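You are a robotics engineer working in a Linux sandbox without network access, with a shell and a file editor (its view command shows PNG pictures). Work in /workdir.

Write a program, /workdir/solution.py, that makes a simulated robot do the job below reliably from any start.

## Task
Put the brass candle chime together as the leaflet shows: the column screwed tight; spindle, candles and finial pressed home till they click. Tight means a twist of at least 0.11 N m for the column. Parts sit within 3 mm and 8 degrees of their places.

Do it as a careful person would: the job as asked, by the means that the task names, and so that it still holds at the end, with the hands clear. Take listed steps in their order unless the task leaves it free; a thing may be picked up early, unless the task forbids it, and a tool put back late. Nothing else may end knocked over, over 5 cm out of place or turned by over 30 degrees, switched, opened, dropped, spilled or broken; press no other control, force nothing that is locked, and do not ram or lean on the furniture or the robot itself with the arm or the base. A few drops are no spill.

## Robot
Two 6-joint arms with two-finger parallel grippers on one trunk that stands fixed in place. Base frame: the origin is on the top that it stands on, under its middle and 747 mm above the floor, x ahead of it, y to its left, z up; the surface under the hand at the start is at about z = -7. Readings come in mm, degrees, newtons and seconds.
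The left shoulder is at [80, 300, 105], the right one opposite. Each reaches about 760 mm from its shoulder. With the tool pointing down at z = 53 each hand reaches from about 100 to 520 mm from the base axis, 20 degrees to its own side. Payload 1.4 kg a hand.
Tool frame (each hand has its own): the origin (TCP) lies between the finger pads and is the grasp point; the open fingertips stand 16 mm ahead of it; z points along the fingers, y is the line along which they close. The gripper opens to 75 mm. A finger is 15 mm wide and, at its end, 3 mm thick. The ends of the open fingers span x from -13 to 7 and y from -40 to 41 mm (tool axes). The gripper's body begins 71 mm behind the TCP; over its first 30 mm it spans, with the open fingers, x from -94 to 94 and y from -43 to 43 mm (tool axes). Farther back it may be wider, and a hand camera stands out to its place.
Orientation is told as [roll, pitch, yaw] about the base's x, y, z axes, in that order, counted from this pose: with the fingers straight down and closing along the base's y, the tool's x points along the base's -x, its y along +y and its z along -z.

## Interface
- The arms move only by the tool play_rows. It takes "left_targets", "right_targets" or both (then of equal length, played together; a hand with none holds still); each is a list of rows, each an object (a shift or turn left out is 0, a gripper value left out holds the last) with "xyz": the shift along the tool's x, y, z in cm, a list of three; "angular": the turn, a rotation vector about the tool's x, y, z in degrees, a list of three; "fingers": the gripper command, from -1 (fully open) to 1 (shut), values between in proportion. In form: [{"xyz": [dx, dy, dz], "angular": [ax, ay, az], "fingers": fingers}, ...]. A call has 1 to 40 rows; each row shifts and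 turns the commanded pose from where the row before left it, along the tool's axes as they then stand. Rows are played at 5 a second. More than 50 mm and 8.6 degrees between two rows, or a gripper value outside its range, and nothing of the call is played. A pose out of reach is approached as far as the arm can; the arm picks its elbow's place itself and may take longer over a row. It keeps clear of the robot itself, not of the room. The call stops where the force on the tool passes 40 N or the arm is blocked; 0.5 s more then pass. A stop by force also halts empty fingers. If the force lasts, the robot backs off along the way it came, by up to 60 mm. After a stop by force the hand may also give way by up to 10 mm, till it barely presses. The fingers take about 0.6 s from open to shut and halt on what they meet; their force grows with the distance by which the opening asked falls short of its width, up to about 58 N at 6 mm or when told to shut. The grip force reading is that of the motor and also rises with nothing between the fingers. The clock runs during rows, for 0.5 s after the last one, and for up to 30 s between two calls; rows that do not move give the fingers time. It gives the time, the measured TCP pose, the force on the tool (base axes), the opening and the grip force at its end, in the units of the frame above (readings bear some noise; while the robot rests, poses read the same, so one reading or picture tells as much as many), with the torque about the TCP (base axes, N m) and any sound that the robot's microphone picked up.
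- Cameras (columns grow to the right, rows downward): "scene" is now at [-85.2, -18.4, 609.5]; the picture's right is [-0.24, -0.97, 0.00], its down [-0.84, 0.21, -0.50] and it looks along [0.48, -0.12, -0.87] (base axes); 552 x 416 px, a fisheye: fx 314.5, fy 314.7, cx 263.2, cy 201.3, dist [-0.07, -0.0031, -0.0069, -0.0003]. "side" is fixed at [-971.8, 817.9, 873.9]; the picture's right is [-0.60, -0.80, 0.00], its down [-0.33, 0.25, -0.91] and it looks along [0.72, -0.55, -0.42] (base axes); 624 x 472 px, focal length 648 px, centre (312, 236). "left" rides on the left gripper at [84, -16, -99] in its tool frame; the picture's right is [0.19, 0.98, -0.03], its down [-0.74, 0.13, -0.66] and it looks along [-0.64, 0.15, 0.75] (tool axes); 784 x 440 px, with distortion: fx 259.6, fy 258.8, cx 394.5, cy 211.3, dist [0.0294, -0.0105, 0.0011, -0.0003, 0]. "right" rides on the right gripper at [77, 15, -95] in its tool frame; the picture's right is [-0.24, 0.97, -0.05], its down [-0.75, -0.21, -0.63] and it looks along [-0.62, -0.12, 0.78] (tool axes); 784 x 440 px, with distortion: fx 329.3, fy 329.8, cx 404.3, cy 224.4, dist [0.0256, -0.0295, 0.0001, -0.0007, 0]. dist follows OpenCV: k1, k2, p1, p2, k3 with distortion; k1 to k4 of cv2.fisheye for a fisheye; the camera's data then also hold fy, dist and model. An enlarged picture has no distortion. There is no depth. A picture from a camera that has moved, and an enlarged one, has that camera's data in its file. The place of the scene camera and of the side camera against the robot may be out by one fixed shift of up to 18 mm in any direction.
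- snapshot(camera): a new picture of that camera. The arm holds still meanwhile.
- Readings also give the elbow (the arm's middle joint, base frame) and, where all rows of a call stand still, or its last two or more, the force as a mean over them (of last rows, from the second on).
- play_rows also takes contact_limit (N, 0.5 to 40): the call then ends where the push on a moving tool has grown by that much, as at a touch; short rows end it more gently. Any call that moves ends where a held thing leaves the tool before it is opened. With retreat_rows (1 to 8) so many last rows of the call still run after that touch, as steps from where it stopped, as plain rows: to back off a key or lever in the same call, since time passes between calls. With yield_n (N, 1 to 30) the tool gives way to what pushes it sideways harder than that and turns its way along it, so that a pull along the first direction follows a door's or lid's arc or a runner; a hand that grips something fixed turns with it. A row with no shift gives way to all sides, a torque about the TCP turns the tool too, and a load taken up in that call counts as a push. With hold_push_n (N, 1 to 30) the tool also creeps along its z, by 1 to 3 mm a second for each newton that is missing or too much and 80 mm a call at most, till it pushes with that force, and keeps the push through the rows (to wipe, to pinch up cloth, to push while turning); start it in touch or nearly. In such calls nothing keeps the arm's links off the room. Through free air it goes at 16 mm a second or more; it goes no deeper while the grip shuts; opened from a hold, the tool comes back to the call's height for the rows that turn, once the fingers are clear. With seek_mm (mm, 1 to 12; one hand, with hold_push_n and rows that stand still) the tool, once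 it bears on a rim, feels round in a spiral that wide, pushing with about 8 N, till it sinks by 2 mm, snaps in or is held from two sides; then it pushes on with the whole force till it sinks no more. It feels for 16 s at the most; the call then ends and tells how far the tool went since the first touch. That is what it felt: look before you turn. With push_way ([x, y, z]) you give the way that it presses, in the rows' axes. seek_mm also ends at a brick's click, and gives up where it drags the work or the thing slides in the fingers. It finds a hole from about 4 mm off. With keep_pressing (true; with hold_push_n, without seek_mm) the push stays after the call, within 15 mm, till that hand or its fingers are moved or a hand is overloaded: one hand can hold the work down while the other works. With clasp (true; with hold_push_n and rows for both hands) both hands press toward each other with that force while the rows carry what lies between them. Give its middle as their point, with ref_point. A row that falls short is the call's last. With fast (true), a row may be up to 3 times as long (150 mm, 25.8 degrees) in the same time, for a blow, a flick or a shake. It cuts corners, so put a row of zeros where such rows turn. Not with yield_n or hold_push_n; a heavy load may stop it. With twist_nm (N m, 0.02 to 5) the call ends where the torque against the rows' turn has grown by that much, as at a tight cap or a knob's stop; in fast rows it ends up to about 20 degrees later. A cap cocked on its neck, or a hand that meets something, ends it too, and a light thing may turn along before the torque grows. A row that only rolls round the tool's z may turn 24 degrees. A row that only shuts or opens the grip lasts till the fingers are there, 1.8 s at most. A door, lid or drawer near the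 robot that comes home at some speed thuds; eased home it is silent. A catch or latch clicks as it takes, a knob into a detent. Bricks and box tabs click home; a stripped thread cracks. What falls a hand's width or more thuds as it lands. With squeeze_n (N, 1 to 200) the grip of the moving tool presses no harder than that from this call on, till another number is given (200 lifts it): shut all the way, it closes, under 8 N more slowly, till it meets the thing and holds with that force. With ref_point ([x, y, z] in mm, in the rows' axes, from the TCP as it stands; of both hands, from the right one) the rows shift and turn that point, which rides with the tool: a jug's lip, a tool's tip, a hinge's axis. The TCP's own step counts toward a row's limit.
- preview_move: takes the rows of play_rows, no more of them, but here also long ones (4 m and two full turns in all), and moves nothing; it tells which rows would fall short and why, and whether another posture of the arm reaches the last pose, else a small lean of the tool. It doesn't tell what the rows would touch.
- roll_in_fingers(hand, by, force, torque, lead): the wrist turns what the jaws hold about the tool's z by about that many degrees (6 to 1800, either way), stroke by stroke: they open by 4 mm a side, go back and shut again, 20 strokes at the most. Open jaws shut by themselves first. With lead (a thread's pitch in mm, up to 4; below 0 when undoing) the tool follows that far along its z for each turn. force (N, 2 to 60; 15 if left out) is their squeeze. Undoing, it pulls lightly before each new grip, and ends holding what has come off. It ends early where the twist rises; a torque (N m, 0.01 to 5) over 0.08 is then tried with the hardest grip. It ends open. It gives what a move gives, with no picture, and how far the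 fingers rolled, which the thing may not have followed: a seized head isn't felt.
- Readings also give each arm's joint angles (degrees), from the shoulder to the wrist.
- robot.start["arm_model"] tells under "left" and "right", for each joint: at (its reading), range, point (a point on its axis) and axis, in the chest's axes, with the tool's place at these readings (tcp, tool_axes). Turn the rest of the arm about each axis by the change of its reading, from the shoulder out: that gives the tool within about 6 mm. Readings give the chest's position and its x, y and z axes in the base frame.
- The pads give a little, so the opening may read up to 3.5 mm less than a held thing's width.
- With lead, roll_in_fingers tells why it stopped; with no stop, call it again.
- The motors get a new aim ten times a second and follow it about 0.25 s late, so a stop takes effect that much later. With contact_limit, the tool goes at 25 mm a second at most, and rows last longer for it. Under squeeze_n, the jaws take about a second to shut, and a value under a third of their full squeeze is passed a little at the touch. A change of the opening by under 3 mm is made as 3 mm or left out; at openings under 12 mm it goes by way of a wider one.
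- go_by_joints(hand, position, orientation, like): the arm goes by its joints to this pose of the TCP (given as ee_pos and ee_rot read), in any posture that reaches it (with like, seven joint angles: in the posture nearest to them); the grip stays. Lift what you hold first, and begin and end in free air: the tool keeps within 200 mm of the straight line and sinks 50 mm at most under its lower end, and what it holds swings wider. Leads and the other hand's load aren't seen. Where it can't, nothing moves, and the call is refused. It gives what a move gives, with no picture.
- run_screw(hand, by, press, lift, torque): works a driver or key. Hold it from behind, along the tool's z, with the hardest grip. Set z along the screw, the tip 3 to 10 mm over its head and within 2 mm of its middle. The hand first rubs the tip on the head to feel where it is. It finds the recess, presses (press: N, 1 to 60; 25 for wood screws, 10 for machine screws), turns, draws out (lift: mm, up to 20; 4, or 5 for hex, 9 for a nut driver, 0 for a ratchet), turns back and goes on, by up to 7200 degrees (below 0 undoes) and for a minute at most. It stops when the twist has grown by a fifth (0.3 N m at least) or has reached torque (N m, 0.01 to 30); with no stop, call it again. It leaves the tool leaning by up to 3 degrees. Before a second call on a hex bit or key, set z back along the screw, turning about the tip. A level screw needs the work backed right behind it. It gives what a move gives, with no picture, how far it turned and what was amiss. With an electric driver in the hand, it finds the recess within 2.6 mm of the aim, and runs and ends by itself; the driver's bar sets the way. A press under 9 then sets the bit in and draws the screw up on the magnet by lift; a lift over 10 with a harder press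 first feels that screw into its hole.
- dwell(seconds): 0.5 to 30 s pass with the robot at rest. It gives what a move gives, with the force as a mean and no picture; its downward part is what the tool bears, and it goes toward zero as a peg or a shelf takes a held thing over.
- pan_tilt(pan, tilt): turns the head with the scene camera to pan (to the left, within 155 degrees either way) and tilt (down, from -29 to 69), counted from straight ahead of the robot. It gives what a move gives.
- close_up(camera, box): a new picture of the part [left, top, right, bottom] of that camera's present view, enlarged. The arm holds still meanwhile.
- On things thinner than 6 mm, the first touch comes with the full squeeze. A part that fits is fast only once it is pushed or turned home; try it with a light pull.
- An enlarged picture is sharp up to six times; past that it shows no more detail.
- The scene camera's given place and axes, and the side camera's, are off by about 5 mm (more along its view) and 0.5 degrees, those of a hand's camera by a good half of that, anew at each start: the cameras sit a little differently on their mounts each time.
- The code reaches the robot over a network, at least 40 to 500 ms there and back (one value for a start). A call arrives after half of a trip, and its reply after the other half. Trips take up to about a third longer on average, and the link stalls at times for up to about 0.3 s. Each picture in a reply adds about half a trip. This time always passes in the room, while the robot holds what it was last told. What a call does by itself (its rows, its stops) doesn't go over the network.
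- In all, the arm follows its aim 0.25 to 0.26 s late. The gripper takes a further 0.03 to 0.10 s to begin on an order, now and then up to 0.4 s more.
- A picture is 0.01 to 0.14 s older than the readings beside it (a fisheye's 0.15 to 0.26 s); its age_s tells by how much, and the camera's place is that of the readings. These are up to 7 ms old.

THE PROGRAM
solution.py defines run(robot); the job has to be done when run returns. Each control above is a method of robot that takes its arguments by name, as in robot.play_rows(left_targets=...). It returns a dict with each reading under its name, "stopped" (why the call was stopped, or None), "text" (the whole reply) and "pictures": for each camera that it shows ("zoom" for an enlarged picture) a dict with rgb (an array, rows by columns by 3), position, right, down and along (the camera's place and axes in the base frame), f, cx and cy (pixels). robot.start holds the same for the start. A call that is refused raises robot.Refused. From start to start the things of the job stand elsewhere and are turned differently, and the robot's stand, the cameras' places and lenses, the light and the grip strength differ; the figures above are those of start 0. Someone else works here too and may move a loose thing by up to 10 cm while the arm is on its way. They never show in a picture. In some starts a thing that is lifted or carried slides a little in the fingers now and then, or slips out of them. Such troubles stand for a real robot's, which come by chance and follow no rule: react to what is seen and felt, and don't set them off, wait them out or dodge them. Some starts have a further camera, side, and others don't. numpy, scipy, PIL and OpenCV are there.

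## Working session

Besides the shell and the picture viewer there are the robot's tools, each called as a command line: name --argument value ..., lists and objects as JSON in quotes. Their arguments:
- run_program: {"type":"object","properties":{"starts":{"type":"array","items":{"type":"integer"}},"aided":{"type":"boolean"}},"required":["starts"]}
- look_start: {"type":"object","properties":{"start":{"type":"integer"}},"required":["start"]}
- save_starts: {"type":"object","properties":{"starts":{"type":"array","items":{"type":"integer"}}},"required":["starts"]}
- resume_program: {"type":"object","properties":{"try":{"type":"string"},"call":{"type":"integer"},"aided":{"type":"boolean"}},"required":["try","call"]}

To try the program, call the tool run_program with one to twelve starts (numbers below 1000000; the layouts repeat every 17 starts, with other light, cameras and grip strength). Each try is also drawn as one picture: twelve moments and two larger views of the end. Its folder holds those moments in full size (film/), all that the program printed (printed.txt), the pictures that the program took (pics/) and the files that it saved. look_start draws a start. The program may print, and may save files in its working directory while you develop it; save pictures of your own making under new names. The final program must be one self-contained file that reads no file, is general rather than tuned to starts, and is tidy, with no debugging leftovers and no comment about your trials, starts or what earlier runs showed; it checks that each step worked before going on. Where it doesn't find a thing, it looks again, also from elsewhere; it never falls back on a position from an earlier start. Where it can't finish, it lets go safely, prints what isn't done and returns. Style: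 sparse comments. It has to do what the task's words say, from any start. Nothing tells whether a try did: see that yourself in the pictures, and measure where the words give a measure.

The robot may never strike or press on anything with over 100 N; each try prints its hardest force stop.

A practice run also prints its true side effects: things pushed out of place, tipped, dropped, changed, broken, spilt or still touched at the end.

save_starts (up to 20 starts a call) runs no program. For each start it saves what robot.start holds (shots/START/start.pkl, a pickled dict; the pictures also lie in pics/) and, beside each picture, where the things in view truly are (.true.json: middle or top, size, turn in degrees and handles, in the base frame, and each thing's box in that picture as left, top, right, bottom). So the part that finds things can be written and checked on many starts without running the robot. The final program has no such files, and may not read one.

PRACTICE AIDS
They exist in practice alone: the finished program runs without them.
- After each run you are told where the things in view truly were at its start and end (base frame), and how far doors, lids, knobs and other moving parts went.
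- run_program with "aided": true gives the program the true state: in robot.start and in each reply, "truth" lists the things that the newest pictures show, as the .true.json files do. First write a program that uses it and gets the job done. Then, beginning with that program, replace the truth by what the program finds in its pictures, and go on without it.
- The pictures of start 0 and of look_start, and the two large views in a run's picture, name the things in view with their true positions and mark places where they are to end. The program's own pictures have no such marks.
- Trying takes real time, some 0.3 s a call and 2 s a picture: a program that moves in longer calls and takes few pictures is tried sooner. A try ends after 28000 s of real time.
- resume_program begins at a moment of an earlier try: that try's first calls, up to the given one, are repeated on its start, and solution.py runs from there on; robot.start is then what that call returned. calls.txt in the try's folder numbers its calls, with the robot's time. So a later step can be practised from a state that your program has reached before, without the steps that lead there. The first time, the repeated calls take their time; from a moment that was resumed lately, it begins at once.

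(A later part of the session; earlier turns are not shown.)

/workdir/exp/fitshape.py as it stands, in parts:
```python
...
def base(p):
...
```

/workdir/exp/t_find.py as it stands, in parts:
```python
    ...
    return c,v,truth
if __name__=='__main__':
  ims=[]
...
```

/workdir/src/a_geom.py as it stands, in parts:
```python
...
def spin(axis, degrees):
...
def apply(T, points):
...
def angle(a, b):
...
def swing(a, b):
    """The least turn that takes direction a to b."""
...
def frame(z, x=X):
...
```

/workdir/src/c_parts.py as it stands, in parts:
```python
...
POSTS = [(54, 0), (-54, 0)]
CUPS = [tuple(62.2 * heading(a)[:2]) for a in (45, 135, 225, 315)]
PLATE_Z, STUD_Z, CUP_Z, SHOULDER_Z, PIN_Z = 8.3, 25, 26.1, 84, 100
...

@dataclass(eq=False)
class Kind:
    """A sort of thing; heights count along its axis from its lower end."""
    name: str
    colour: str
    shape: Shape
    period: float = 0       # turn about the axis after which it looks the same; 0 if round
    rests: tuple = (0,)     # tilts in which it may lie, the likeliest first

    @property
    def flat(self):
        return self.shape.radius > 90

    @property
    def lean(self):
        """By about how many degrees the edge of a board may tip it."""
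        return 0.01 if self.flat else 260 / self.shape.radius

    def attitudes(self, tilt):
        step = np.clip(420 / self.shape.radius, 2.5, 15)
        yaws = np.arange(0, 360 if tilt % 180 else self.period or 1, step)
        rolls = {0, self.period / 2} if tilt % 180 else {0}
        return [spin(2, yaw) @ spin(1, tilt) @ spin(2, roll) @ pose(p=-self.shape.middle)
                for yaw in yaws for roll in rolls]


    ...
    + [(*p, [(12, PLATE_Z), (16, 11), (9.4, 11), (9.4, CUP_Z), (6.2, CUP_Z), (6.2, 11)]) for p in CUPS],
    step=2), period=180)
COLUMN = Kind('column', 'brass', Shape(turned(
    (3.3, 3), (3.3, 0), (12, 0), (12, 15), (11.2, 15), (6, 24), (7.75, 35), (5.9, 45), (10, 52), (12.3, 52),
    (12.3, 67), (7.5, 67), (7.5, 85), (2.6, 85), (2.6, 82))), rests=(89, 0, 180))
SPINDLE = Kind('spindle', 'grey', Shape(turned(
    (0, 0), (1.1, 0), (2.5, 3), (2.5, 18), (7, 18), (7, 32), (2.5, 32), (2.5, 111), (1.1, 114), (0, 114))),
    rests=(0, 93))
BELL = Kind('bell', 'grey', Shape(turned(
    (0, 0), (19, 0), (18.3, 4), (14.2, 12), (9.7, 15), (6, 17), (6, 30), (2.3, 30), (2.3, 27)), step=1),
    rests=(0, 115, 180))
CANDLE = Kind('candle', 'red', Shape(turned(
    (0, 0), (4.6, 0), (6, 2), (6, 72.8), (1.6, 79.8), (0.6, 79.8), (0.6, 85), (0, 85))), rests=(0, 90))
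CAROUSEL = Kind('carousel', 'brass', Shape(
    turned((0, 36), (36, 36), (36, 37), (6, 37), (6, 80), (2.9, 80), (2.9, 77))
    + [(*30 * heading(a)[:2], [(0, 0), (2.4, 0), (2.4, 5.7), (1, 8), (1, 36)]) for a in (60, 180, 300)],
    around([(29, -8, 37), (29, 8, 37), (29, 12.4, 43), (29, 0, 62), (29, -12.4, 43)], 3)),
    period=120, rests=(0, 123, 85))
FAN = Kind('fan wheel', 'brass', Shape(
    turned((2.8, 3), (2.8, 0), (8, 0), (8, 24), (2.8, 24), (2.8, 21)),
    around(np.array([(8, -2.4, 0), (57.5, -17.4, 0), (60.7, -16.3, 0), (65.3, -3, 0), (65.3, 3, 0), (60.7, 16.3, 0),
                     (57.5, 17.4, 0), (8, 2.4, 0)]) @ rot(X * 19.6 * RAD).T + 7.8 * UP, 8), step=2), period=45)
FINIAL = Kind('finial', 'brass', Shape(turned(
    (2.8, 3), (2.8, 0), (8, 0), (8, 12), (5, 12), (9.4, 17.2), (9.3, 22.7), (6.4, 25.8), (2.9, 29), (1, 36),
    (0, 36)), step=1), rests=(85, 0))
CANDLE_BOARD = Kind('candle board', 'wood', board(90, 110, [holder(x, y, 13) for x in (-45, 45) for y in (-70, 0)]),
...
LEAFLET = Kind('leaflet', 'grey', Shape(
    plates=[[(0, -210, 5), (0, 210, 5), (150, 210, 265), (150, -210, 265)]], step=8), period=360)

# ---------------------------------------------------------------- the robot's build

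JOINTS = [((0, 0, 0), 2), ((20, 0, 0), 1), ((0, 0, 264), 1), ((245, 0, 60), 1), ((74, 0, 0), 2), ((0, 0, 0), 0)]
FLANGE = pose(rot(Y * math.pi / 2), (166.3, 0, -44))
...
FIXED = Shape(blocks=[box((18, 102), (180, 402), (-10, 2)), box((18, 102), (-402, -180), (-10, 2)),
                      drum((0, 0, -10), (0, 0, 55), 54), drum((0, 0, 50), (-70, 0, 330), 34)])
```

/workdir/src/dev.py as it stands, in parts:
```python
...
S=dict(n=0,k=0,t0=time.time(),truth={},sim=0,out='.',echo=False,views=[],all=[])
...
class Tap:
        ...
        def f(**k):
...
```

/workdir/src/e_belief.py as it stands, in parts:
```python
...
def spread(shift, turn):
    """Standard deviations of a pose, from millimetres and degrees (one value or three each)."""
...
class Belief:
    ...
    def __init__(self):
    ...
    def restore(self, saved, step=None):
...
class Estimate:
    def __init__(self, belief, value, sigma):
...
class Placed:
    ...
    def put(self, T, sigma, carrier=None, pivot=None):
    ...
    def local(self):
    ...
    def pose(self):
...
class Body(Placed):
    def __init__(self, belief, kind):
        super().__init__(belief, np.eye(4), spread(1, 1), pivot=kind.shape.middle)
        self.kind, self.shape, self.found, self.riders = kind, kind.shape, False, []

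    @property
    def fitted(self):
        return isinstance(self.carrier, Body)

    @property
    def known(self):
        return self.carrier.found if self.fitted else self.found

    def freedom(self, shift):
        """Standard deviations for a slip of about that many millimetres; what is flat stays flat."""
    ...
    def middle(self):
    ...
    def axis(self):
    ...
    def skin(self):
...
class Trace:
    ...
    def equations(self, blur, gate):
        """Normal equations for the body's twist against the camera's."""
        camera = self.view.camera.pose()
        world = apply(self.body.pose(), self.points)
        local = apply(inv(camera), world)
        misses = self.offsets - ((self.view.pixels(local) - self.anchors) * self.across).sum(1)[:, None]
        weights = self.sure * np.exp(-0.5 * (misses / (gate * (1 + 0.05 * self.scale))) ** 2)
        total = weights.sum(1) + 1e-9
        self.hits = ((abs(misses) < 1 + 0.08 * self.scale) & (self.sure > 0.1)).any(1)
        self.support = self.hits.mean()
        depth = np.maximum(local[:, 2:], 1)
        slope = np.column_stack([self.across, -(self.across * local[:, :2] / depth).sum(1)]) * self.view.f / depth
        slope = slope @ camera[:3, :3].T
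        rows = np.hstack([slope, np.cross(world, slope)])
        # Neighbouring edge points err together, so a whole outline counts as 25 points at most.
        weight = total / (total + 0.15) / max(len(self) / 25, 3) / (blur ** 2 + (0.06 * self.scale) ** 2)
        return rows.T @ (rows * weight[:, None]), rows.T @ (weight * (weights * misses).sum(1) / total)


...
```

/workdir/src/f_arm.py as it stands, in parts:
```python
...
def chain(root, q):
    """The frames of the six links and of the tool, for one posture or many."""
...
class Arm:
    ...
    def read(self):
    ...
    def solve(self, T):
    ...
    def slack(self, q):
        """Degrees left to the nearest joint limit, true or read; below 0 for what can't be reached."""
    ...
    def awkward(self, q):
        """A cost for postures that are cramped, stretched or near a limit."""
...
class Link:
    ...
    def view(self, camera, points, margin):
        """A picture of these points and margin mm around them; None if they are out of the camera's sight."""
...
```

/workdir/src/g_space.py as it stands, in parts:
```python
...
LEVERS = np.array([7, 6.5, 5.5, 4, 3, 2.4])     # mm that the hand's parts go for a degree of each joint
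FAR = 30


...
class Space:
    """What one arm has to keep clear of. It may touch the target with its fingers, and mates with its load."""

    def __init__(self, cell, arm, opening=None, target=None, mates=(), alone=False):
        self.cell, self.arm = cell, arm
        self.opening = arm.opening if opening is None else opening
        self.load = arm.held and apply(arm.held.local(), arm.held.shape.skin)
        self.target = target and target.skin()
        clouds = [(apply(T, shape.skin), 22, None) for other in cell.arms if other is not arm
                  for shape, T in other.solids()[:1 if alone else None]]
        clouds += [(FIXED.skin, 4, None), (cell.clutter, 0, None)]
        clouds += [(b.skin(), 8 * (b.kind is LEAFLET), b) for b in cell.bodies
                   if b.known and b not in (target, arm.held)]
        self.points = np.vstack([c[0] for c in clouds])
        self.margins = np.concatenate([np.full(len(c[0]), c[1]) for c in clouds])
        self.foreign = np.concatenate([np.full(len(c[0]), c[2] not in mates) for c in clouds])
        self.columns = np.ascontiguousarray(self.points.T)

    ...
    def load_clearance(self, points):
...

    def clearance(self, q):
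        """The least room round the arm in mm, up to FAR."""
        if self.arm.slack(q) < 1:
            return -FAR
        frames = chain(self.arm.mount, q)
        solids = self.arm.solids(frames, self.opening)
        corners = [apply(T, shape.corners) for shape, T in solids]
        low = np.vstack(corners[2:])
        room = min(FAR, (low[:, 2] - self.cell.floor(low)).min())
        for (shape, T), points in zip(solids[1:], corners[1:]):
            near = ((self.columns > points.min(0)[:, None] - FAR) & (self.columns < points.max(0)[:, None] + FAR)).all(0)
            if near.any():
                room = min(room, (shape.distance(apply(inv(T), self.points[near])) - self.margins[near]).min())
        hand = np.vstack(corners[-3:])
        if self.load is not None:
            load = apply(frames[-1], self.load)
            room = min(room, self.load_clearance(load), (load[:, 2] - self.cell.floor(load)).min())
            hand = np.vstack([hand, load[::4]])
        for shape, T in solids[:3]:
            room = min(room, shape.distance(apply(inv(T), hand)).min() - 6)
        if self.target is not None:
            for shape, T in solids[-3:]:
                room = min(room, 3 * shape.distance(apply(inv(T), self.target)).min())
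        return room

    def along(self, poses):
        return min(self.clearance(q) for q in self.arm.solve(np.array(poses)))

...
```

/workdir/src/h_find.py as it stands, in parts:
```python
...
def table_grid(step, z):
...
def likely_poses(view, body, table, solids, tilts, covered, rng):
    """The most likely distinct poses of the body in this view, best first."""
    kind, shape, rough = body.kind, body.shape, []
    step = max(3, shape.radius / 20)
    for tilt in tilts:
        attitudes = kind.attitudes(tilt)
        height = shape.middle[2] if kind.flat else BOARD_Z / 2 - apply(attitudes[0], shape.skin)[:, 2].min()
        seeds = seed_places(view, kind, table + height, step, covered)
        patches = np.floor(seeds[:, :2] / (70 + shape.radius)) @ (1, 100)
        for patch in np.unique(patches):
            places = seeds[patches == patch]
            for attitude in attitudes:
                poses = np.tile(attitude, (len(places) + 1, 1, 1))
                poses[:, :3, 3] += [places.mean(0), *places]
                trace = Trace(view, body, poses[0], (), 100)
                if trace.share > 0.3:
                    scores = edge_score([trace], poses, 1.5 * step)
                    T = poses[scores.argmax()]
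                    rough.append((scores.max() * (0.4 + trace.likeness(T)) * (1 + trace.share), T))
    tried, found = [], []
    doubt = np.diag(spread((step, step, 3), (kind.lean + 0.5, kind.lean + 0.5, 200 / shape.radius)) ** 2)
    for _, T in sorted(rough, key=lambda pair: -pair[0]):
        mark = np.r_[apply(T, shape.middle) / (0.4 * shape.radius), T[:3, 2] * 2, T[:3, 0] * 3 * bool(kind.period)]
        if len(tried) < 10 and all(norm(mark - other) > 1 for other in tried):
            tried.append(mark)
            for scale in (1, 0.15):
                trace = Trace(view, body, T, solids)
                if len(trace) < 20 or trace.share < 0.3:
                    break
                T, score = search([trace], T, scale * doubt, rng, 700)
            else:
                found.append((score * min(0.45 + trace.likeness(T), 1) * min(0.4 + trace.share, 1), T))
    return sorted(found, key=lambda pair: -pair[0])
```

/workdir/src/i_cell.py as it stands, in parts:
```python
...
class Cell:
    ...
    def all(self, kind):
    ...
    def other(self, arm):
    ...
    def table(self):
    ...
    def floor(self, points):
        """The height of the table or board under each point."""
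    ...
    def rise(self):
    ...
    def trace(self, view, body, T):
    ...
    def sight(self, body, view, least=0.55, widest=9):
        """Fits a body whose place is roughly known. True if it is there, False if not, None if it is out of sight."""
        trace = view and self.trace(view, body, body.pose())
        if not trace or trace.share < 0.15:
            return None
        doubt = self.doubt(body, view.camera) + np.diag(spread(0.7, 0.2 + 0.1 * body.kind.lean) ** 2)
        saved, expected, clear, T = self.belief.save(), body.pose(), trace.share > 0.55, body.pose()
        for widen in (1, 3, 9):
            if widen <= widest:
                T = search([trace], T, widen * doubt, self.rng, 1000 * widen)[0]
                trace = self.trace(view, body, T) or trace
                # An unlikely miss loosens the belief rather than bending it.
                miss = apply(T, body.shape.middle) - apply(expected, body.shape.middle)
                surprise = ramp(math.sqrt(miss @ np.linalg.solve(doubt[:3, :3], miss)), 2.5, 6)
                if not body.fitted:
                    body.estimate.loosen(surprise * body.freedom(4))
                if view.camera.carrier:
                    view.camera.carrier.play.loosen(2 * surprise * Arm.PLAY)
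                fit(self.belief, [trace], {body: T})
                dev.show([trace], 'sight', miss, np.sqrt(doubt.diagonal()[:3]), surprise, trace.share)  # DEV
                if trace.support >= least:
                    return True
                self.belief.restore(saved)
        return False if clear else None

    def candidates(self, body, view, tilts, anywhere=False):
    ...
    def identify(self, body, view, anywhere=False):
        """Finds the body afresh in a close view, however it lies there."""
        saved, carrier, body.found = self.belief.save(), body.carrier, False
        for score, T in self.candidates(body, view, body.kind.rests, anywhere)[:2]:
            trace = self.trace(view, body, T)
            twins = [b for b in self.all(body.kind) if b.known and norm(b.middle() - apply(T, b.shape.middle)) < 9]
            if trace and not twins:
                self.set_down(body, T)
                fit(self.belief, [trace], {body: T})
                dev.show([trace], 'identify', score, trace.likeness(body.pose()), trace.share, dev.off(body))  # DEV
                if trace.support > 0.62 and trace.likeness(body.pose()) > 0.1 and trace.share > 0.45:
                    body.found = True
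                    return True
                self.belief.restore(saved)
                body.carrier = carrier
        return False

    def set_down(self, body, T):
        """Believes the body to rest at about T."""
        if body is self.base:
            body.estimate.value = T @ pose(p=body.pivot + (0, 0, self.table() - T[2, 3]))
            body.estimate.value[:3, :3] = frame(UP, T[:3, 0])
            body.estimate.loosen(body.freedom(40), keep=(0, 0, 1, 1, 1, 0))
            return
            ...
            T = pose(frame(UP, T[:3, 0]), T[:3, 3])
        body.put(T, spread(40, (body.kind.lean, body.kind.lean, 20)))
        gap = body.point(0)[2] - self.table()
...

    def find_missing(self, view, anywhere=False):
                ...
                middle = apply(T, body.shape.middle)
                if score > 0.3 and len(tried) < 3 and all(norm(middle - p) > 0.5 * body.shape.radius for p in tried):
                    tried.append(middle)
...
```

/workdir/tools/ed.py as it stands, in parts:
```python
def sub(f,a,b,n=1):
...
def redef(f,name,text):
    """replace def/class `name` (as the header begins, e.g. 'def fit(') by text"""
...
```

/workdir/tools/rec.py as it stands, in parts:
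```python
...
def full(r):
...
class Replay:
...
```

```bash
cd /workdir; for s in 24 23; do echo == $s; grep -E "identify|sweep|SETB|root" runs/011_start$s/log.txt | cut -c1-130 | sed 's/  */ /g'; done; for s in 24 29 32 23; do grep END runs/011_start$s/log.txt | sed 's/.*END //; s/True off//; s/  */ /g; s/tilt//' | tr '\n' ';'; echo; tail -1 runs/011_start$s/log.txt | cut -c1-12; done
```

```text
== 24
9|20|2 identify #1 s/base:0.82(260) 0.66 0.89 1.00 off [ 3.6 -8. -1.2] tilt 0/0
9|26|5 identify #2 s/leaf:1.00(180) 0.74 0.74 1.00 off [-17.6 -3.8 2. ] tilt 0/0
9|30|7 identify #3 s/parto:0.65(155) 0.61 0.64 0.60 off [ 7.5 -9.7 3.3] tilt 0/0
9|33|8 identify #4 s/candb:0.78(260) 0.72 0.72 1.00 off [ 1.8 -8.4 2.8] tilt 0/0
10|39|9 identify #5 s/fan e:0.85(260) 0.76 0.69 1.00 off [ 9.1 -8.7 -2. ] tilt 0/0
11|42|10 identify #6 s/colu:0.79(260) 0.67 0.79 1.00 off [ 6.2 -8. -0.4] tilt 80/81
12|43|10 identify #7 s/cand:0.93(98) 0.86 1.00 0.60 off [ 9.1 -7. -1.1] tilt 2/0
13|44|11 identify #8 s/cand:0.86(162) 0.80 0.85 1.00 off [ 5.2 -8.2 -2.3] tilt 3/0
14|45|11 identify #9 s/cand:0.82(121) 0.76 0.99 0.79 off [ 5.1 -8.2 -1.4] tilt 2/0
15|46|11 identify #10 s/cand:0.58(125) 0.79 0.88 0.78 off [ 14.9 -2.6 -27.9] tilt 77/0
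15|46|11 identify #11 s/cand:0.62(133) 0.76 0.97 0.86 off [ 23.7 1.1 -28.5] tilt 105/0
16|49|12 identify #12 s/fini:0.47(180) 0.48 0.63 1.00 off [ 289.1 1016.2 -1.8] tilt 84/85
16|49|12 identify #13 s/fini:0.43(94) 0.35 0.43 1.00 off [289. 897.2 7.4] tilt 53/85
17|50|12 identify #14 s/fini:0.34(149) 0.40 0.67 1.00 off [202.5 937.7 6.5] tilt 41/85
17|50|12 identify #15 s/fini:0.49(182) 0.40 0.62 1.00 off [ 288.3 1015.2 -0.9] tilt 84/85
18|52|13 identify #16 s/fini:0.46(181) 0.48 0.60 1.00 off [ 287.1 1012.9 -1.7] tilt 84/85
18|52|13 identify #17 s/fini:0.44(93) 0.43 0.68 1.00 off [206.3 943.1 0. ] tilt 47/85
19|53|13 identify #18 s/bell:0.90(193) 0.73 0.65 1.00 off [ 1.6 -10.2 3.9] tilt 1/0
20|55|14 identify #19 s/bell:0.75(199) 0.73 0.65 1.00 off [ 4.4 -6.1 0.6] tilt 0/0
21|57|14 identify #20 s/spin:0.80(208) 0.58 0.31 1.00 off [ 9. -8.7 -4.1] tilt 0/0
55|150|17 left root [ 7.06 -5.72 -3.57 0.15 -0.91 -0.56] bias [-0.01 -0.18 -0.05 1.48 2.32 4.59]
55|150|17 right root [ 9.75 -3.46 -2.73 -0.12 -0.91 0.57] bias [ 0.01 -0.04 -0.08 1.59 -1.14 2.9 ]
60|157|19 identify #64 s/carol:0.31(260) 0.33 0.69 1.00 off [139.7 930.9 -10.1] tilt 124/0
60|157|19 identify #65 s/carol:0.28(260) 0.28 0.68 1.00 off [143.3 932.5 -10.2] tilt 91/0
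61|160|19 identify #66 s/fini:0.37(104) 0.37 0.53 1.00 off [207.8 951.9 2.3] tilt 55/85
61|160|19 identify #67 s/fini:0.29(182) 0.34 0.50 1.00 off [287.8 899.8 -1.6] tilt 102/85
62|161|20 identify #68 s/fini:0.28(166) 0.34 0.62 1.00 off [280.1 900.9 0.9] tilt 76/85
62|161|20 identify #69 s/fini:0.21(143) 0.30 0.39 0.83 off [191.3 952.3 1.8] tilt 107/85
63|162|20 identify #70 s/fini:0.22(144) 0.32 0.37 0.83 off [ 281.6 1023. 1.6] tilt 85/85
63|162|20 identify #71 s/fini:0.21(159) 0.30 0.59 1.00 off [284.7 899.6 10.4] tilt 9/85
63|162|20 sweep carousel [ 150. -460. 12.68]
66|169|22 identify #74 r/carol:0.82(260) 0.67 0.69 1.00 off [ 3.1 -3.9 -1.7] tilt 0/0
67|171|22 identify #75 r/fini:0.90(178) 0.64 0.89 1.00 off [ 1.4 -4.3 -4.2] tilt 86/85
== 23
9|19|1 identify #1 s/base:0.78(260) 0.43 0.84 1.00 off [ 9.3 -3.1 10.9] tilt 0/0
9|25|4 identify #2 s/leaf:0.98(180) 0.77 0.70 1.00 off [-13.5 -6.1 12.7] tilt 0/0
9|30|7 identify #3 s/parto:0.80(260) 0.83 0.78 1.00 off [ 8. -4.6 14.8] tilt 0/0
9|35|9 identify #4 s/candb:0.76(260) 0.69 0.71 1.00 off [ 9.4 -4.4 14.5] tilt 0/0
10|42|10 identify #5 s/fan e:0.93(260) 0.81 0.61 1.00 off [ 9.7 -4.9 9.3] tilt 0/0
11|43|11 identify #6 s/carol:0.76(260) 0.62 0.76 1.00 off [11.2 -4.1 6.6] tilt 0/0
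12|46|12 identify #7 s/colu:0.64(260) 0.59 0.81 1.00 off [10.9 -4.4 9.4] tilt 89/89
13|47|12 identify #8 s/cand:0.83(124) 0.81 0.58 0.78 off [12.6 -1.5 9.3] tilt 3/0
14|48|12 identify #9 s/cand:0.83(116) 0.76 0.46 0.72 off [12.3 -1.1 9.5] tilt 3/0
15|49|13 identify #10 s/cand:0.81(149) 0.48 0.20 0.93 off [12.2 -1.4 9.6] tilt 5/0
16|51|13 identify #11 s/cand:0.30(131) 0.41 0.09 0.91 off [ 41. 18.3 -14.3] tilt 115/0
16|51|13 identify #12 s/cand:0.75(137) 0.39 0.09 0.90 off [17. 2.4 8.7] tilt 3/0
17|52|14 identify #13 s/fini:0.83(187) 0.71 0.93 1.00 off [ 9.5 -4.1 8.9] tilt 85/84
18|54|14 identify #14 s/bell:0.85(197) 0.70 0.66 1.00 off [ 9.5 -4.8 13.1] tilt 1/0
19|55|15 identify #15 s/bell:0.76(199) 0.61 0.51 1.00 off [ 8. -3.9 12.1] tilt 20/21
20|57|15 identify #16 s/spin:0.85(173) 0.72 0.46 0.84 off [12.4 -4.9 6.5] tilt 0/0
53|144|17 left root [ 2.04 0.01 -0.67 0.16 -1.07 0.24] bias [ 0. 0.23 -0.11 -0.04 -0.72 1.17]
53|144|17 right root [-3.66 6.4 1.17 -0.04 -0.63 -0.42] bias [-0. 0.38 -0.63 -0.92 -0. -6.86]
58|148|18 identify #61 s/cand:0.56(138) 0.36 0.14 0.90 off [12.9 9.8 0.2] tilt 13/0
58|148|18 identify #62 s/cand:0.22(114) 0.32 0.07 0.78 off [ 30. 21.3 -24.3] tilt 116/0
58|148|18 sweep candle [150. 440. 6.9]
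60|152|18 sweep candle [330. 170. 6.9]
63|157|19 identify #71 l/cand:0.93(149) 0.71 0.46 0.97 off [1.2 0.8 2.3] tilt 1/0
base [ 1.3 -0.9 -0.4]  0/0;leaflet [-21.1 0.8 3.1]  0/0;parts board [ 0.9 -1.4 3.2]  0/0;candle board [-0.4 -1.1 3.2]  0/0;fan wheel [ 1.5 -1.7 -1.4]  0/0;carousel [ 3.1 -4.2 -1.2]  1/0;column [-0.1 -1.2 0.6]  80/81;candle [6.2 0.4 0. ]  2/0;candle [ 2.9 -0.2 -1. ]  3/0;candle [ 1.9 0. -0. ]  2/0;candle [ 21.3 8.3 -26.6]  105/0;finial [ 1.4 -4.3 -4.2]  86/85;bell [-1.7 -1.1 5.8]  1/0;bell [-1.6 0.4 2.4]  0/0;spindle [ 1.7 -1.6 -2. ]  0/0;
67|171|22 EN
base [ 0.2 -0.3 -0.4]  0/0;leaflet [-22.9 0.6 3.1]  0/0;parts board [-1.3 -0. 3.2]  0/0;candle board [-1.6 0.1 3.4]  0/0;fan wheel [-0.5 -1.5 -1.2]  0/0;carousel [-0.7 -1.8 -1.1]  123/123;column [ 0.5 -1.7 -2.4]  89/89;candle [0.7 1.7 0.1]  3/0;candle [ 2.6 2. -1.7]  5/0;candle [ 0.9 1.4 -0.6]  3/0;candle [ 0.6 0.1 -0.2]  4/0;finial [-0.2 -2.1 -2.4]  84/85;bell [ 1.8 2. -4.5]  1/0;bell [ 3. 0.3 -4.7]  0/0;spindle [ 1.1 -1.3 -2. ]  0/0;
65|192|25 EN
base [-0.7 0.3 0.9]  0/0;leaflet [-22.7 2.5 3.2]  0/0;parts board [-1.5 -0.3 4.5]  0/0;candle board [-2. -1.1 4.6]  0/0;fan wheel [-1.1 -0.8 -0. ]  0/0;carousel [-0.3 -1.7 -3.2]  10/10;column [-0.5 -0.8 -2. ]  90/89;candle [ 1.1 1.6 -0.9]  5/0;candle [ 0.8 1.4 -0.6]  4/0;candle [ 32.3 25.6 -38.8]  82/0;candle [ 1.5 1.7 -0.3]  4/0;finial [ 1. -0.6 -3.1]  85/85;bell [ 2.4 0.9 -3.2]  0/0;bell [-6.5 -2.8 5.1]  2/0;spindle [ 1.7 -1.7 -3.7]  1/0;
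60|172|21 EN
base [ 1.4 -0.2 0.9]  0/0;leaflet [-22.1 -2.3 3.3]  0/0;parts board [ 0. -0.5 4.5]  0/0;candle board [-1. -1.1 4.5]  0/0;fan wheel [ 1.7 -1.2 -0.4]  0/0;carousel [ 2.3 -1.5 -3.2]  0/0;column [ 2.2 -0.5 -0.6]  89/89;candle [ 2.5 1.4 -0.7]  3/0;candle [ 1.5 1.6 -0.1]  3/0;candle [1.7 1.4 0.3]  5/0;candle [1.2 0.8 2.3]  1/0;finial [ 1.1 -1.3 -0.1]  85/84;bell [-1.9 -2.2 3.9]  1/0;bell [-2.4 -0.5 2.8]  20/21;spindle [ 3.4 -1.4 -2.7]  0/0;
63|157|19 EN
```

```bash
cd /workdir; cat > exp/t_fric.py <<'E'
import sys; sys.path[:0]=['/workdir/src','/workdir/tools']
from i_cell import *; import rec,glob
D=[]
for run in sorted(glob.glob('runs/01[01]_*')):
    R=rec.Replay(run); c=Cell(R)
    for n,name,k,r in R.L[3:]:
        if name!='play_rows': continue
        a=c.arms['right_targets' in k]; Q=[]
        for row in k[a.side+'_targets']:
            a.aim=a.aim@pose(rot(np.array(row.get('angular',[0,0,0]))*RAD),np.array(row.get('xyz',[0,0,0]))*10); Q.append(a.solve(a.aim))
        c.link.reading=r; a.read()
        D.append((int(run[-2:])*2+(a.side=='right'),Q[-1]-a.q,Q[-1]-Q[-4],a.torques))
g=np.array([d[0] for d in D]);e=np.array([d[1] for d in D]);v=np.array([d[2] for d in D]);t=np.array([d[3] for d in D]);print(len(D))
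for j in range(6):
    s=np.sign(v[:,j]);print('j',j+1,'rms %.3f max %.2f'%(e[:,j].std(),np.percentile(abs(e[:,j]),98)),'mean %.3f'%e[:,j].mean(),'tq %.3f'%(np.polyfit(t[:,j]+1e-6*s,e[:,j],1)[0] if j else 0),end=' | ')
    for lo,hi in((.05,.4),(.4,1),(1,2),(2,4),(4,30)):
        m=(abs(v[:,j])>lo)&(abs(v[:,j])<hi); x=(e[:,j]-e[:,j].mean())[m]*s[m]
        if m.sum()>3: print('%.2f±%.2f(%d)'%(x.mean(),x.std(),m.sum()),end=' ')
    print()
E
python3 exp/t_fric.py; ls exp
```

```text
__pycache__
car.pkl
fit2.py
fitk.py
fitshape.py
fr.py
fs2.py
grip.py
half.py
kin0.py
meas.py
sfm.py
show.py
t_batch.py
t_board.py
t_cal.py
t_col.py
t_err.py
t_find.py
t_fric.py
t_kin.py
t_leaf.py
util.pyTraceback (most recent call last):
  File "/workdir/exp/t_fric.py", line 12, in <module>
    D.append((int(run[-2:])*2+(a.side=='right'),Q[-1]-a.q,Q[-1]-Q[-4],a.torques))
                                                                ~^^^^
IndexError: list index out of range
```

```bash
cd /workdir; sed -i 's/^        D.append/        if len(Q)>3: D.append/' exp/t_fric.py; python3 exp/t_fric.py
```

```text
436
j 1 rms 0.226 max 0.55 mean -0.003 tq 0.000 | 0.07±0.22(61) 0.17±0.14(70) 0.12±0.19(90) 0.15±0.18(130) 0.06±0.19(58) 
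j 2 rms 0.301 max 0.74 mean 0.036 tq 0.040 | 0.09±0.20(97) 0.18±0.23(156) 0.26±0.21(101) 0.21±0.31(56) 0.35±0.24(10) 
j 3 rms 0.386 max 1.10 mean -0.038 tq 0.048 | 0.06±0.24(63) 0.16±0.31(86) 0.21±0.36(116) 0.29±0.37(103) 0.24±0.33(28) 
j 4 rms 0.382 max 0.92 mean 0.024 tq -0.122 | 0.10±0.30(96) 0.14±0.27(76) 0.25±0.33(74) 0.31±0.35(81) 0.30±0.38(62) 
j 5 rms 0.286 max 0.61 mean 0.007 tq -0.406 | 0.01±0.20(50) 0.23±0.18(64) 0.25±0.18(96) 0.26±0.19(113) 0.27±0.18(52) 
j 6 rms 0.321 max 0.69 mean -0.006 tq -4.153 | 0.10±0.34(38) 0.05±0.26(21) 0.21±0.33(28) 0.21±0.26(61) 0.25±0.22(225) 
```

```bash
cd /workdir; python3 - <<'E'
import sys; sys.path.insert(0,'/workdir/tools')
from ed import *
redef('c_parts.py','def lean(','''    def lean(self, T):
        """By about how many degrees the edge of a board may tip it; what stands tall would fall over."""
        width, _, height = np.ptp(self.shape.cage, axis=0)
        return 0.01 if self.flat else 1 if height * abs(T[2, 2]) > 3 * width else 260 / self.shape.radius''')
sub('c_parts.py',"    @property\n    def lean(","    def lean(")
sub('c_parts.py',"    rests: tuple = (0,)     # tilts in which it may lie, the likeliest first\n","    rests: tuple = (0,)     # tilts in which it may lie, the likeliest first\n    bands: tuple = ()       # where to grip: height, lowest height for the fingertips, width\n")
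sub('c_parts.py',"(2.6, 85), (2.6, 82))), rests=(89, 0, 180))","(2.6, 85), (2.6, 82))),\n    rests=(89, 0, 180), bands=((77, 69.5, 15), (59.5, 30, 24.6)))")
sub('c_parts.py',"rests=(0, 93))","rests=(0, 93), bands=((27, 20.5, 14),))")
sub('c_parts.py',"rests=(0, 115, 180))","rests=(0, 115, 180), bands=((25.5, 19.5, 12),))")
sub('c_parts.py',"(0, 85))), rests=(0, 90))","(0, 85))),\n    rests=(0, 90), bands=((62, 40, 12),))")
sub('c_parts.py',"rests=(0, 123, 85))","rests=(0, 123, 85), bands=((70, 55, 12),))")
sub('c_parts.py',"step=2), period=45)","step=2),\n    period=45, bands=((19.5, 13.5, 16),))")
sub('c_parts.py',"rests=(85, 0))","rests=(85, 0), bands=((19, 5, 18.8),))")
sub('h_find.py',"    doubt = np.diag(spread((step, step, 3), (kind.lean + 0.5, kind.lean + 0.5, 200 / shape.radius)) ** 2)\n","")
sub('h_find.py',"            for scale in (1, 0.15):\n","            doubt = np.diag(spread((step, step, 3), (kind.lean(T) + 0.5, kind.lean(T) + 0.5, 200 / shape.radius)) ** 2)\n            for scale in (1, 0.15):\n")
sub('h_find.py',"* (1 + trace.share), T))","* (1 + trace.share) * odds, odds, T))")
sub('h_find.py',"        attitudes = kind.attitudes(tilt)\n","        attitudes, odds = kind.attitudes(tilt), 1 if tilt == kind.rests[0] else 0.82\n")
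sub('h_find.py',"for _, T in sorted(rough, key=lambda pair: -pair[0])","for _, odds, T in sorted(rough, key=lambda entry: -entry[0])")
sub('h_find.py',"found.append((score *","found.append((odds * score *")
sub('i_cell.py',"0.2 + 0.1 * body.kind.lean)","0.3)")
sub('i_cell.py',"(body.kind.lean, body.kind.lean, 20)","(body.kind.lean(T), body.kind.lean(T), 20)")
sub('i_cell.py',"""            else:
                self.belief.restore(saved)
        return not gone""","""            elif view.camera is self.head:
                self.belief.restore(saved)
        return not gone""")
sub('i_cell.py',"trace.support > 0.62","trace.support > 0.65")
sub('i_cell.py',"score > 0.3 and","score > 0.33 and")
sub('e_belief.py',"self.support = self.hits.mean()","self.support = np.average(self.hits, weights=0.4 + 0.6 * self.rim)")
sub('e_belief.py',"        self.kind, self.shape, self.found, self.riders = kind, kind.shape, False, []\n","        self.kind, self.shape, self.found, self.riders, self.seat = kind, kind.shape, False, [], None\n")
sub('c_parts.py',"\n\n# ---------------------------------------------------------------- the robot's build",'''

@dataclass(eq=False)
class Seat:
    """A part's place on the base; heights are those of its lower end."""
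    kind: Kind
    place: tuple
    meet: float             # where it first touches its mate
    home: float
    finish: str

    def pose(self, height=None):
        return pose(p=(*self.place, self.home if height is None else height))


STEPS = [[Seat(COLUMN, (0, 0), STUD_Z, 8, 'screw')],
         [Seat(SPINDLE, (0, 0), 93, 75, 'press')],
         [Seat(BELL, p, 84, 68, 'hang') for p in POSTS],
         [Seat(CANDLE, p, CUP_Z, 10, 'press') for p in CUPS],
         [Seat(CAROUSEL, (0, 0), 153, 71, 'hang')],
         [Seat(FAN, (0, 0), 189, 151, 'hang')],
         [Seat(FINIAL, (0, 0), 189, 176, 'press')]]


# ---------------------------------------------------------------- the robot's build''')
redef('g_space.py','def __init__(self, cell, arm','''    def __init__(self, cell, arm, target=None, mates=(), alone=False):
        self.cell, self.arm, self.opening = cell, arm, arm.opening
        self.load = arm.held and apply(arm.held.local(), arm.held.shape.skin)
        self.target = target and target.skin()
        clouds = [(apply(T, shape.skin), 22, None) for shape, T in cell.other(arm).solids()[:1 if alone else None]]
        clouds += [(FIXED.skin, 4, None), (cell.clutter, 0, None)]
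        clouds += [(b.skin(), 8 * (b.kind is LEAFLET), b) for b in cell.bodies
                   if b.known and b not in (target, arm.held)]
        self.points = np.vstack([c[0] for c in clouds])
        self.margins = np.concatenate([np.full(len(c[0]), c[1]) for c in clouds])
        self.foreign = np.concatenate([np.full(len(c[0]), c[2] not in mates) for c in clouds])
        self.columns = np.ascontiguousarray(self.points.T)''')
redef('g_space.py','def clearance(','''    def clearance(self, q, nimble=1):
        """The least room round the arm in mm, up to FAR; that round fingers and load counts nimble times."""
        if self.arm.slack(q) < 0.5:
            return -FAR
        frames = chain(self.arm.mount, q)
        solids = self.arm.solids(frames, self.opening)
        corners = [apply(T, shape.corners) for shape, T in solids]
        rooms = np.full(len(solids) + 1, float(FAR))
        for k, ((shape, T), points) in list(enumerate(zip(solids, corners)))[1:]:
            low, high = points.min(0)[:, None] - FAR, points.max(0)[:, None] + FAR
            near = ((self.columns > low) & (self.columns < high)).all(0)
            if near.any():
                rooms[k] = (shape.distance(apply(inv(T), self.points[near])) - self.margins[near]).min()
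            if low[2] < FAR:
                rooms[k] = min(rooms[k], (points[:, 2] - self.cell.floor(points)).min())
            if self.target is not None and k >= len(solids) - 3:
                rooms[k] = min(rooms[k], shape.distance(apply(inv(T), self.target)).min() + 2)
        hand = np.vstack(corners[-3:])
        if self.load is not None:
            load = apply(frames[-1], self.load)
            rooms[-1] = min(self.load_clearance(load), (load[:, 2] - self.cell.floor(load)).min() + 3 * (nimble - 1))
            hand = np.vstack([hand, load[::4]])
        rooms[-3:] *= nimble
        return min(FAR, *rooms, *(shape.distance(apply(inv(T), hand)).min() - 6 for shape, T in solids[:3]))''')
redef('g_space.py','def along(','''    def cheapest(self, paths, extra=0, bound=math.inf):
        """The cost and index of the best of these short paths of tool poses; no index if none is under the bound."""
        q, best = self.arm.solve(paths), None
        costs = np.where(self.arm.slack(q).min(1) > 2, self.arm.awkward(q).max(1) + extra, math.inf)
        for k in np.argsort(costs):
            cost = costs[k]
            for posture_ in q[k]:
                if cost < bound:
                    room = self.clearance(posture_, NIMBLE)
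                    cost = max(cost, costs[k] + 30 / room - 30 / FAR) if room > TIGHT else math.inf
            if cost < bound:
                bound, best = cost, k
        return bound, best''')
sub('g_space.py',"FAR = 30\n","FAR, TIGHT, NIMBLE = 30, 5, 3\n")
sub('g_space.py',"posture_","angles",0)
E
cat > src/j_plan.py <<'E'
from i_cell import *  # DEV


# ---------------------------------------------------------------- choosing grasps

SPINS = spin(2, np.arange(0, 360, 12))
SLANTS = (0, 12, -12, 24, -24, 36, -36, 46, -46, 54, -54, 62, -62, 72, -72, 82, -82, 90, -90, 100, -100, 115, -115)
HOVER, LIFT, SPARE = 55, 35, 16


@dataclass
class Grasp:
    arm: Arm
    width: float
    slant: float            # between the fingers and the part's axis
    hold: np.ndarray        # the tool's pose in the part's frame
    part: np.ndarray        # that frame, turned about the axis as the hand needs it
    cost: float


def backed(T, distance):
    return T @ pose(p=-distance * UP)


def raised(T, height):
    return pose(p=height * UP) @ T


def realigned(T, true):
    """The pose true, turned about its own axis to be as like T as may be."""
    return pose(swing(T[:3, 2], true[:3, 2]) @ T[:3, :3], true[:3, 3])


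def grasps(cell, body, T, slants=SLANTS):
    """For each arm, band and slant, the best way to take the body from the pose T."""
    parts = pose(frame(T[:3, 2], UP), T[:3, 3]) @ SPINS
    spaces = [Space(cell, arm, body, alone=True) for arm in cell.arms]
    for slant, (height, lowest, width), space in itertools.product(slants, body.kind.bands, spaces):
        space.opening, space.load, space.target = width + SPARE, None, apply(T, body.shape.skin)
        least = 15.5 - (height - lowest - 5.5 * abs(math.sin(slant * RAD))) / max(math.cos(slant * RAD), 0.1)
        depths = np.unique(np.maximum([5, 9, 11, 13], least * (abs(slant) < 50)))
        holds = np.array([backed(raised(spin(1, 180 - slant), height), depth) for depth in depths])
        tools = (parts @ holds[:, None]).reshape(-1, 4, 4)
        extra = np.repeat(0.25 * (depths - depths[0]), len(parts)) + 8 * abs(tools[:, 2, 1])
        cost, k = space.cheapest(np.stack([tools, backed(tools, 20), backed(tools, HOVER), raised(tools, LIFT)], 1), extra)
        if k is not None:
            yield Grasp(space.arm, width, slant, holds[k // len(parts)], parts[k % len(parts)], cost)


def placing(space, body, local, width, goal, rise, extra=0, bound=math.inf):
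    """The cost of lowering a body held at local to the goal, and the goal turned to suit that; None if none does."""
    space.opening, space.load, space.target = width + SPARE * 0.75, apply(local, body.shape.skin), None
    goals = goal @ SPINS
    tools = goals @ inv(local)
    extra = extra(tools) if callable(extra) else extra
    paths = np.stack([tools, raised(tools, rise / 2), raised(tools, rise)], 1)
    cost, k = space.cheapest(paths, extra + 8 * abs(tools[:, 2, 1]), bound)
    return cost, None if k is None else goals[k]


def mates_of(cell, seat):
    return [cell.base] + [b for b in cell.base.riders if b.seat.place == seat.place]


def best_transfer(cell, body, T, options, goals, rise, mates=()):
    """The cheapest of these grasps that can bring the body from T to one of the goals: cost, grasp, goal's index."""
    best, spaces = (math.inf, None, None), {arm: Space(cell, arm, body, mates, alone=True) for arm in cell.arms}
    for grasp in options:
        start = grasp.cost + (grasp.slant / 35) ** 2
        if start - grasp.cost > best[0]:
            break
        for k, goal in enumerate(goals):
            cost, goal = placing(spaces[grasp.arm], body, inv(grasp.part @ grasp.hold) @ T, grasp.width, goal, rise,
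                                 bound=best[0] - start)
            if goal is not None:
                best = start + cost, grasp, k
    return best


def to_seat(cell, body, T, seats):
    steepest = {'screw': 0, 'press': 75, 'hang': 100}[seats[0].finish]
    options = grasps(cell, body, T, [s for s in SLANTS if abs(s) <= steepest])
    goals = [cell.base.pose() @ seat.pose() for seat in seats]
    return best_transfer(cell, body, T, options, goals, seats[0].meet - seats[0].home + 25, mates_of(cell, seats[0]))


def free_spots(cell, body):
    """Level places with room round them, the roomiest and nearest to the base first."""
    grid = table_grid(20, cell.table() + 20).reshape(-1, 3)
    grid = grid[(grid[:, 0] > 140) & (grid[:, 0] < 480) & (abs(grid[:, 1]) < 520)]
    things = [b.skin() for b in cell.bodies if b.known and b is not body] + [FIXED.skin, cell.clutter]
    room = cKDTree(np.vstack(things)[:, :2]).query(grid[:, :2])[0]
    grid[:, 2] = cell.floor(grid)
    costs, spots = 0.12 * norm(grid - cell.base.middle(), axis=1) - np.minimum(room, 80), []
    for k in np.argsort(costs):
        if room[k] > body.shape.cage[-1, 0] + 18 and all(norm(grid[k] - p) > 70 for p in spots):
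            spots.append(grid[k])
    return spots[:14]


def to_spot(cell, body, seats):
    """A grasp and a pose on the table from which the body is easier to fit; standing if it can be stood up."""
    T, spots = body.pose(), free_spots(cell, body)
    options, found = list(grasps(cell, body, T)), []
    for spot in spots if body.kind is not SPINDLE else []:
        cost, grasp, _ = best_transfer(cell, body, T, options, [pose(p=spot)], LIFT)
        if grasp and (cost := cost + to_seat(cell, body, pose(p=spot), seats)[0]) < math.inf:
            found.append((cost, grasp, pose(p=spot)))
        if len(found) == 4:
            break
    if not found and angle(body.axis(), UP) > 40:
        tilt = min(body.kind.rests, key=lambda rest: abs(rest - angle(body.axis(), UP)))
        for arm, spot in itertools.product(cell.arms, spots):
            outward = spot - arm.mount[:3, 3]
            goal = pose(frame(UP, -outward), spot) @ spin(1, tilt) @ pose(p=-body.shape.middle)
            goal = raised(goal, spot[2] - apply(goal, body.shape.skin)[:, 2].min())
            cost, grasp, _ = best_transfer(cell, body, T, options, [goal], LIFT)
            if grasp and (then := next(grasps(cell, body, goal), None)) and abs(then.slant) < tilt - 20:
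                found.append((cost + then.cost + (then.slant / 35) ** 2, grasp, goal))
            if len(found) == 4:
                break
    return min(found, key=lambda entry: entry[0], default=(math.inf, None, None))
E
cat > exp/t_plan.py <<'E'
import sys; sys.path[:0]=['/workdir/src','/workdir/tools']
from j_plan import *; import rec,pickle,glob,time
dev.S['out']='/tmp'
def world(run):
    R=rec.Replay(run); c=Cell(R); c.rise(); W=pickle.load(open(run+'/world.pkl','rb')); c.belief.restore(W['saved']); c.clutter=W['clutter']
    for b,f in zip(c.bodies,W['found']): b.found=f
    return c
def fix(c,b,seat): b.put(c.base.pose()@seat.pose(),spread(.1,.1),c.base); b.seat=seat; c.base.riders.append(b)
if __name__=='__main__':
  for run in sys.argv[1:]:
    c=world(run); out=[]
    for step in STEPS:
        seats=list(step)
        while seats:
            t0=time.process_time(); B=[b for b in c.all(seats[0].kind) if not b.fitted]
            (cost,g,k),b=min([(to_seat(c,b,b.pose(),seats),b) for b in B],key=lambda e:e[0][0]); s=b.kind.name[:4]+' '
            if not g:
                cost,g,goal=to_spot(c,b,seats)
                if g: s+='%s%d(%.0f)>%s%s '%(g.arm.side[0],g.slant,cost,'stand' if goal[2,2]>.9 else 'LAY',goal[:2,3].astype(int)); cost,g,k=to_seat(c,b,goal,seats)
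            s+='%s%d(%.1f)'%(g.arm.side[0],g.slant,cost) if g else 'NONE'; out.append(s+' %.0fs'%(time.process_time()-t0))
            fix(c,b,seats.pop(k or 0))
    print(run[-2:],len(c.clutter),'; '.join(out))
E
python3 exp/t_plan.py runs/011_*
```

```text
23 45 colu NONE 1s; spin r46(3.6) 0s; bell l0(0.9) 0s; bell l-24(1.8) 0s; cand l-12(0.1) 0s; cand l-12(0.2) 0s; cand l12(0.4) 0s; cand l12(1.2) 0s; caro l36(1.2) 0s; fan  r36(1.6) 0s; fini r72(8.4) 0s
24 27 colu r-36(7)>stand[370 -60] r0(0.0) 1s; spin r-24(1.8) 0s; bell r-12(0.9) 0s; bell l-12(0.9) 0s; cand l-12(0.1) 0s; cand l-12(0.1) 0s; cand r-12(0.2) 0s; cand NONE 1s; caro r24(0.7) 0s; fan  r24(1.1) 0s; fini r-82(19)>LAY[ 295 -396] r-46(5.4) 3s
29 69 colu r-72(15)>stand[190   0] r0(0.0) 2s; spin r-24(1.8) 0s; bell l36(1.8) 0s; bell l46(6.8) 0s; cand l-24(0.5) 0s; cand r-36(1.3) 0s; cand r46(2.0) 0s; cand l36(2.4) 0s; caro NONE 1s; fan  r36(1.5) 0s; fini r72(10.4) 1s
32 51 colu r62(8)>stand[150  40] l0(0.0) 2s; spin r-24(1.9) 0s; bell l-12(0.9) 0s; bell l-12(1.1) 0s; cand l0(0.0) 0s; cand l0(0.1) 0s; cand l0(0.4) 0s; cand l72(11)>stand[ 250 -140] r-12(0.5) 1s; caro l36(1.2) 0s; fan  r36(2.0) 0s; fini NONE 1s
```

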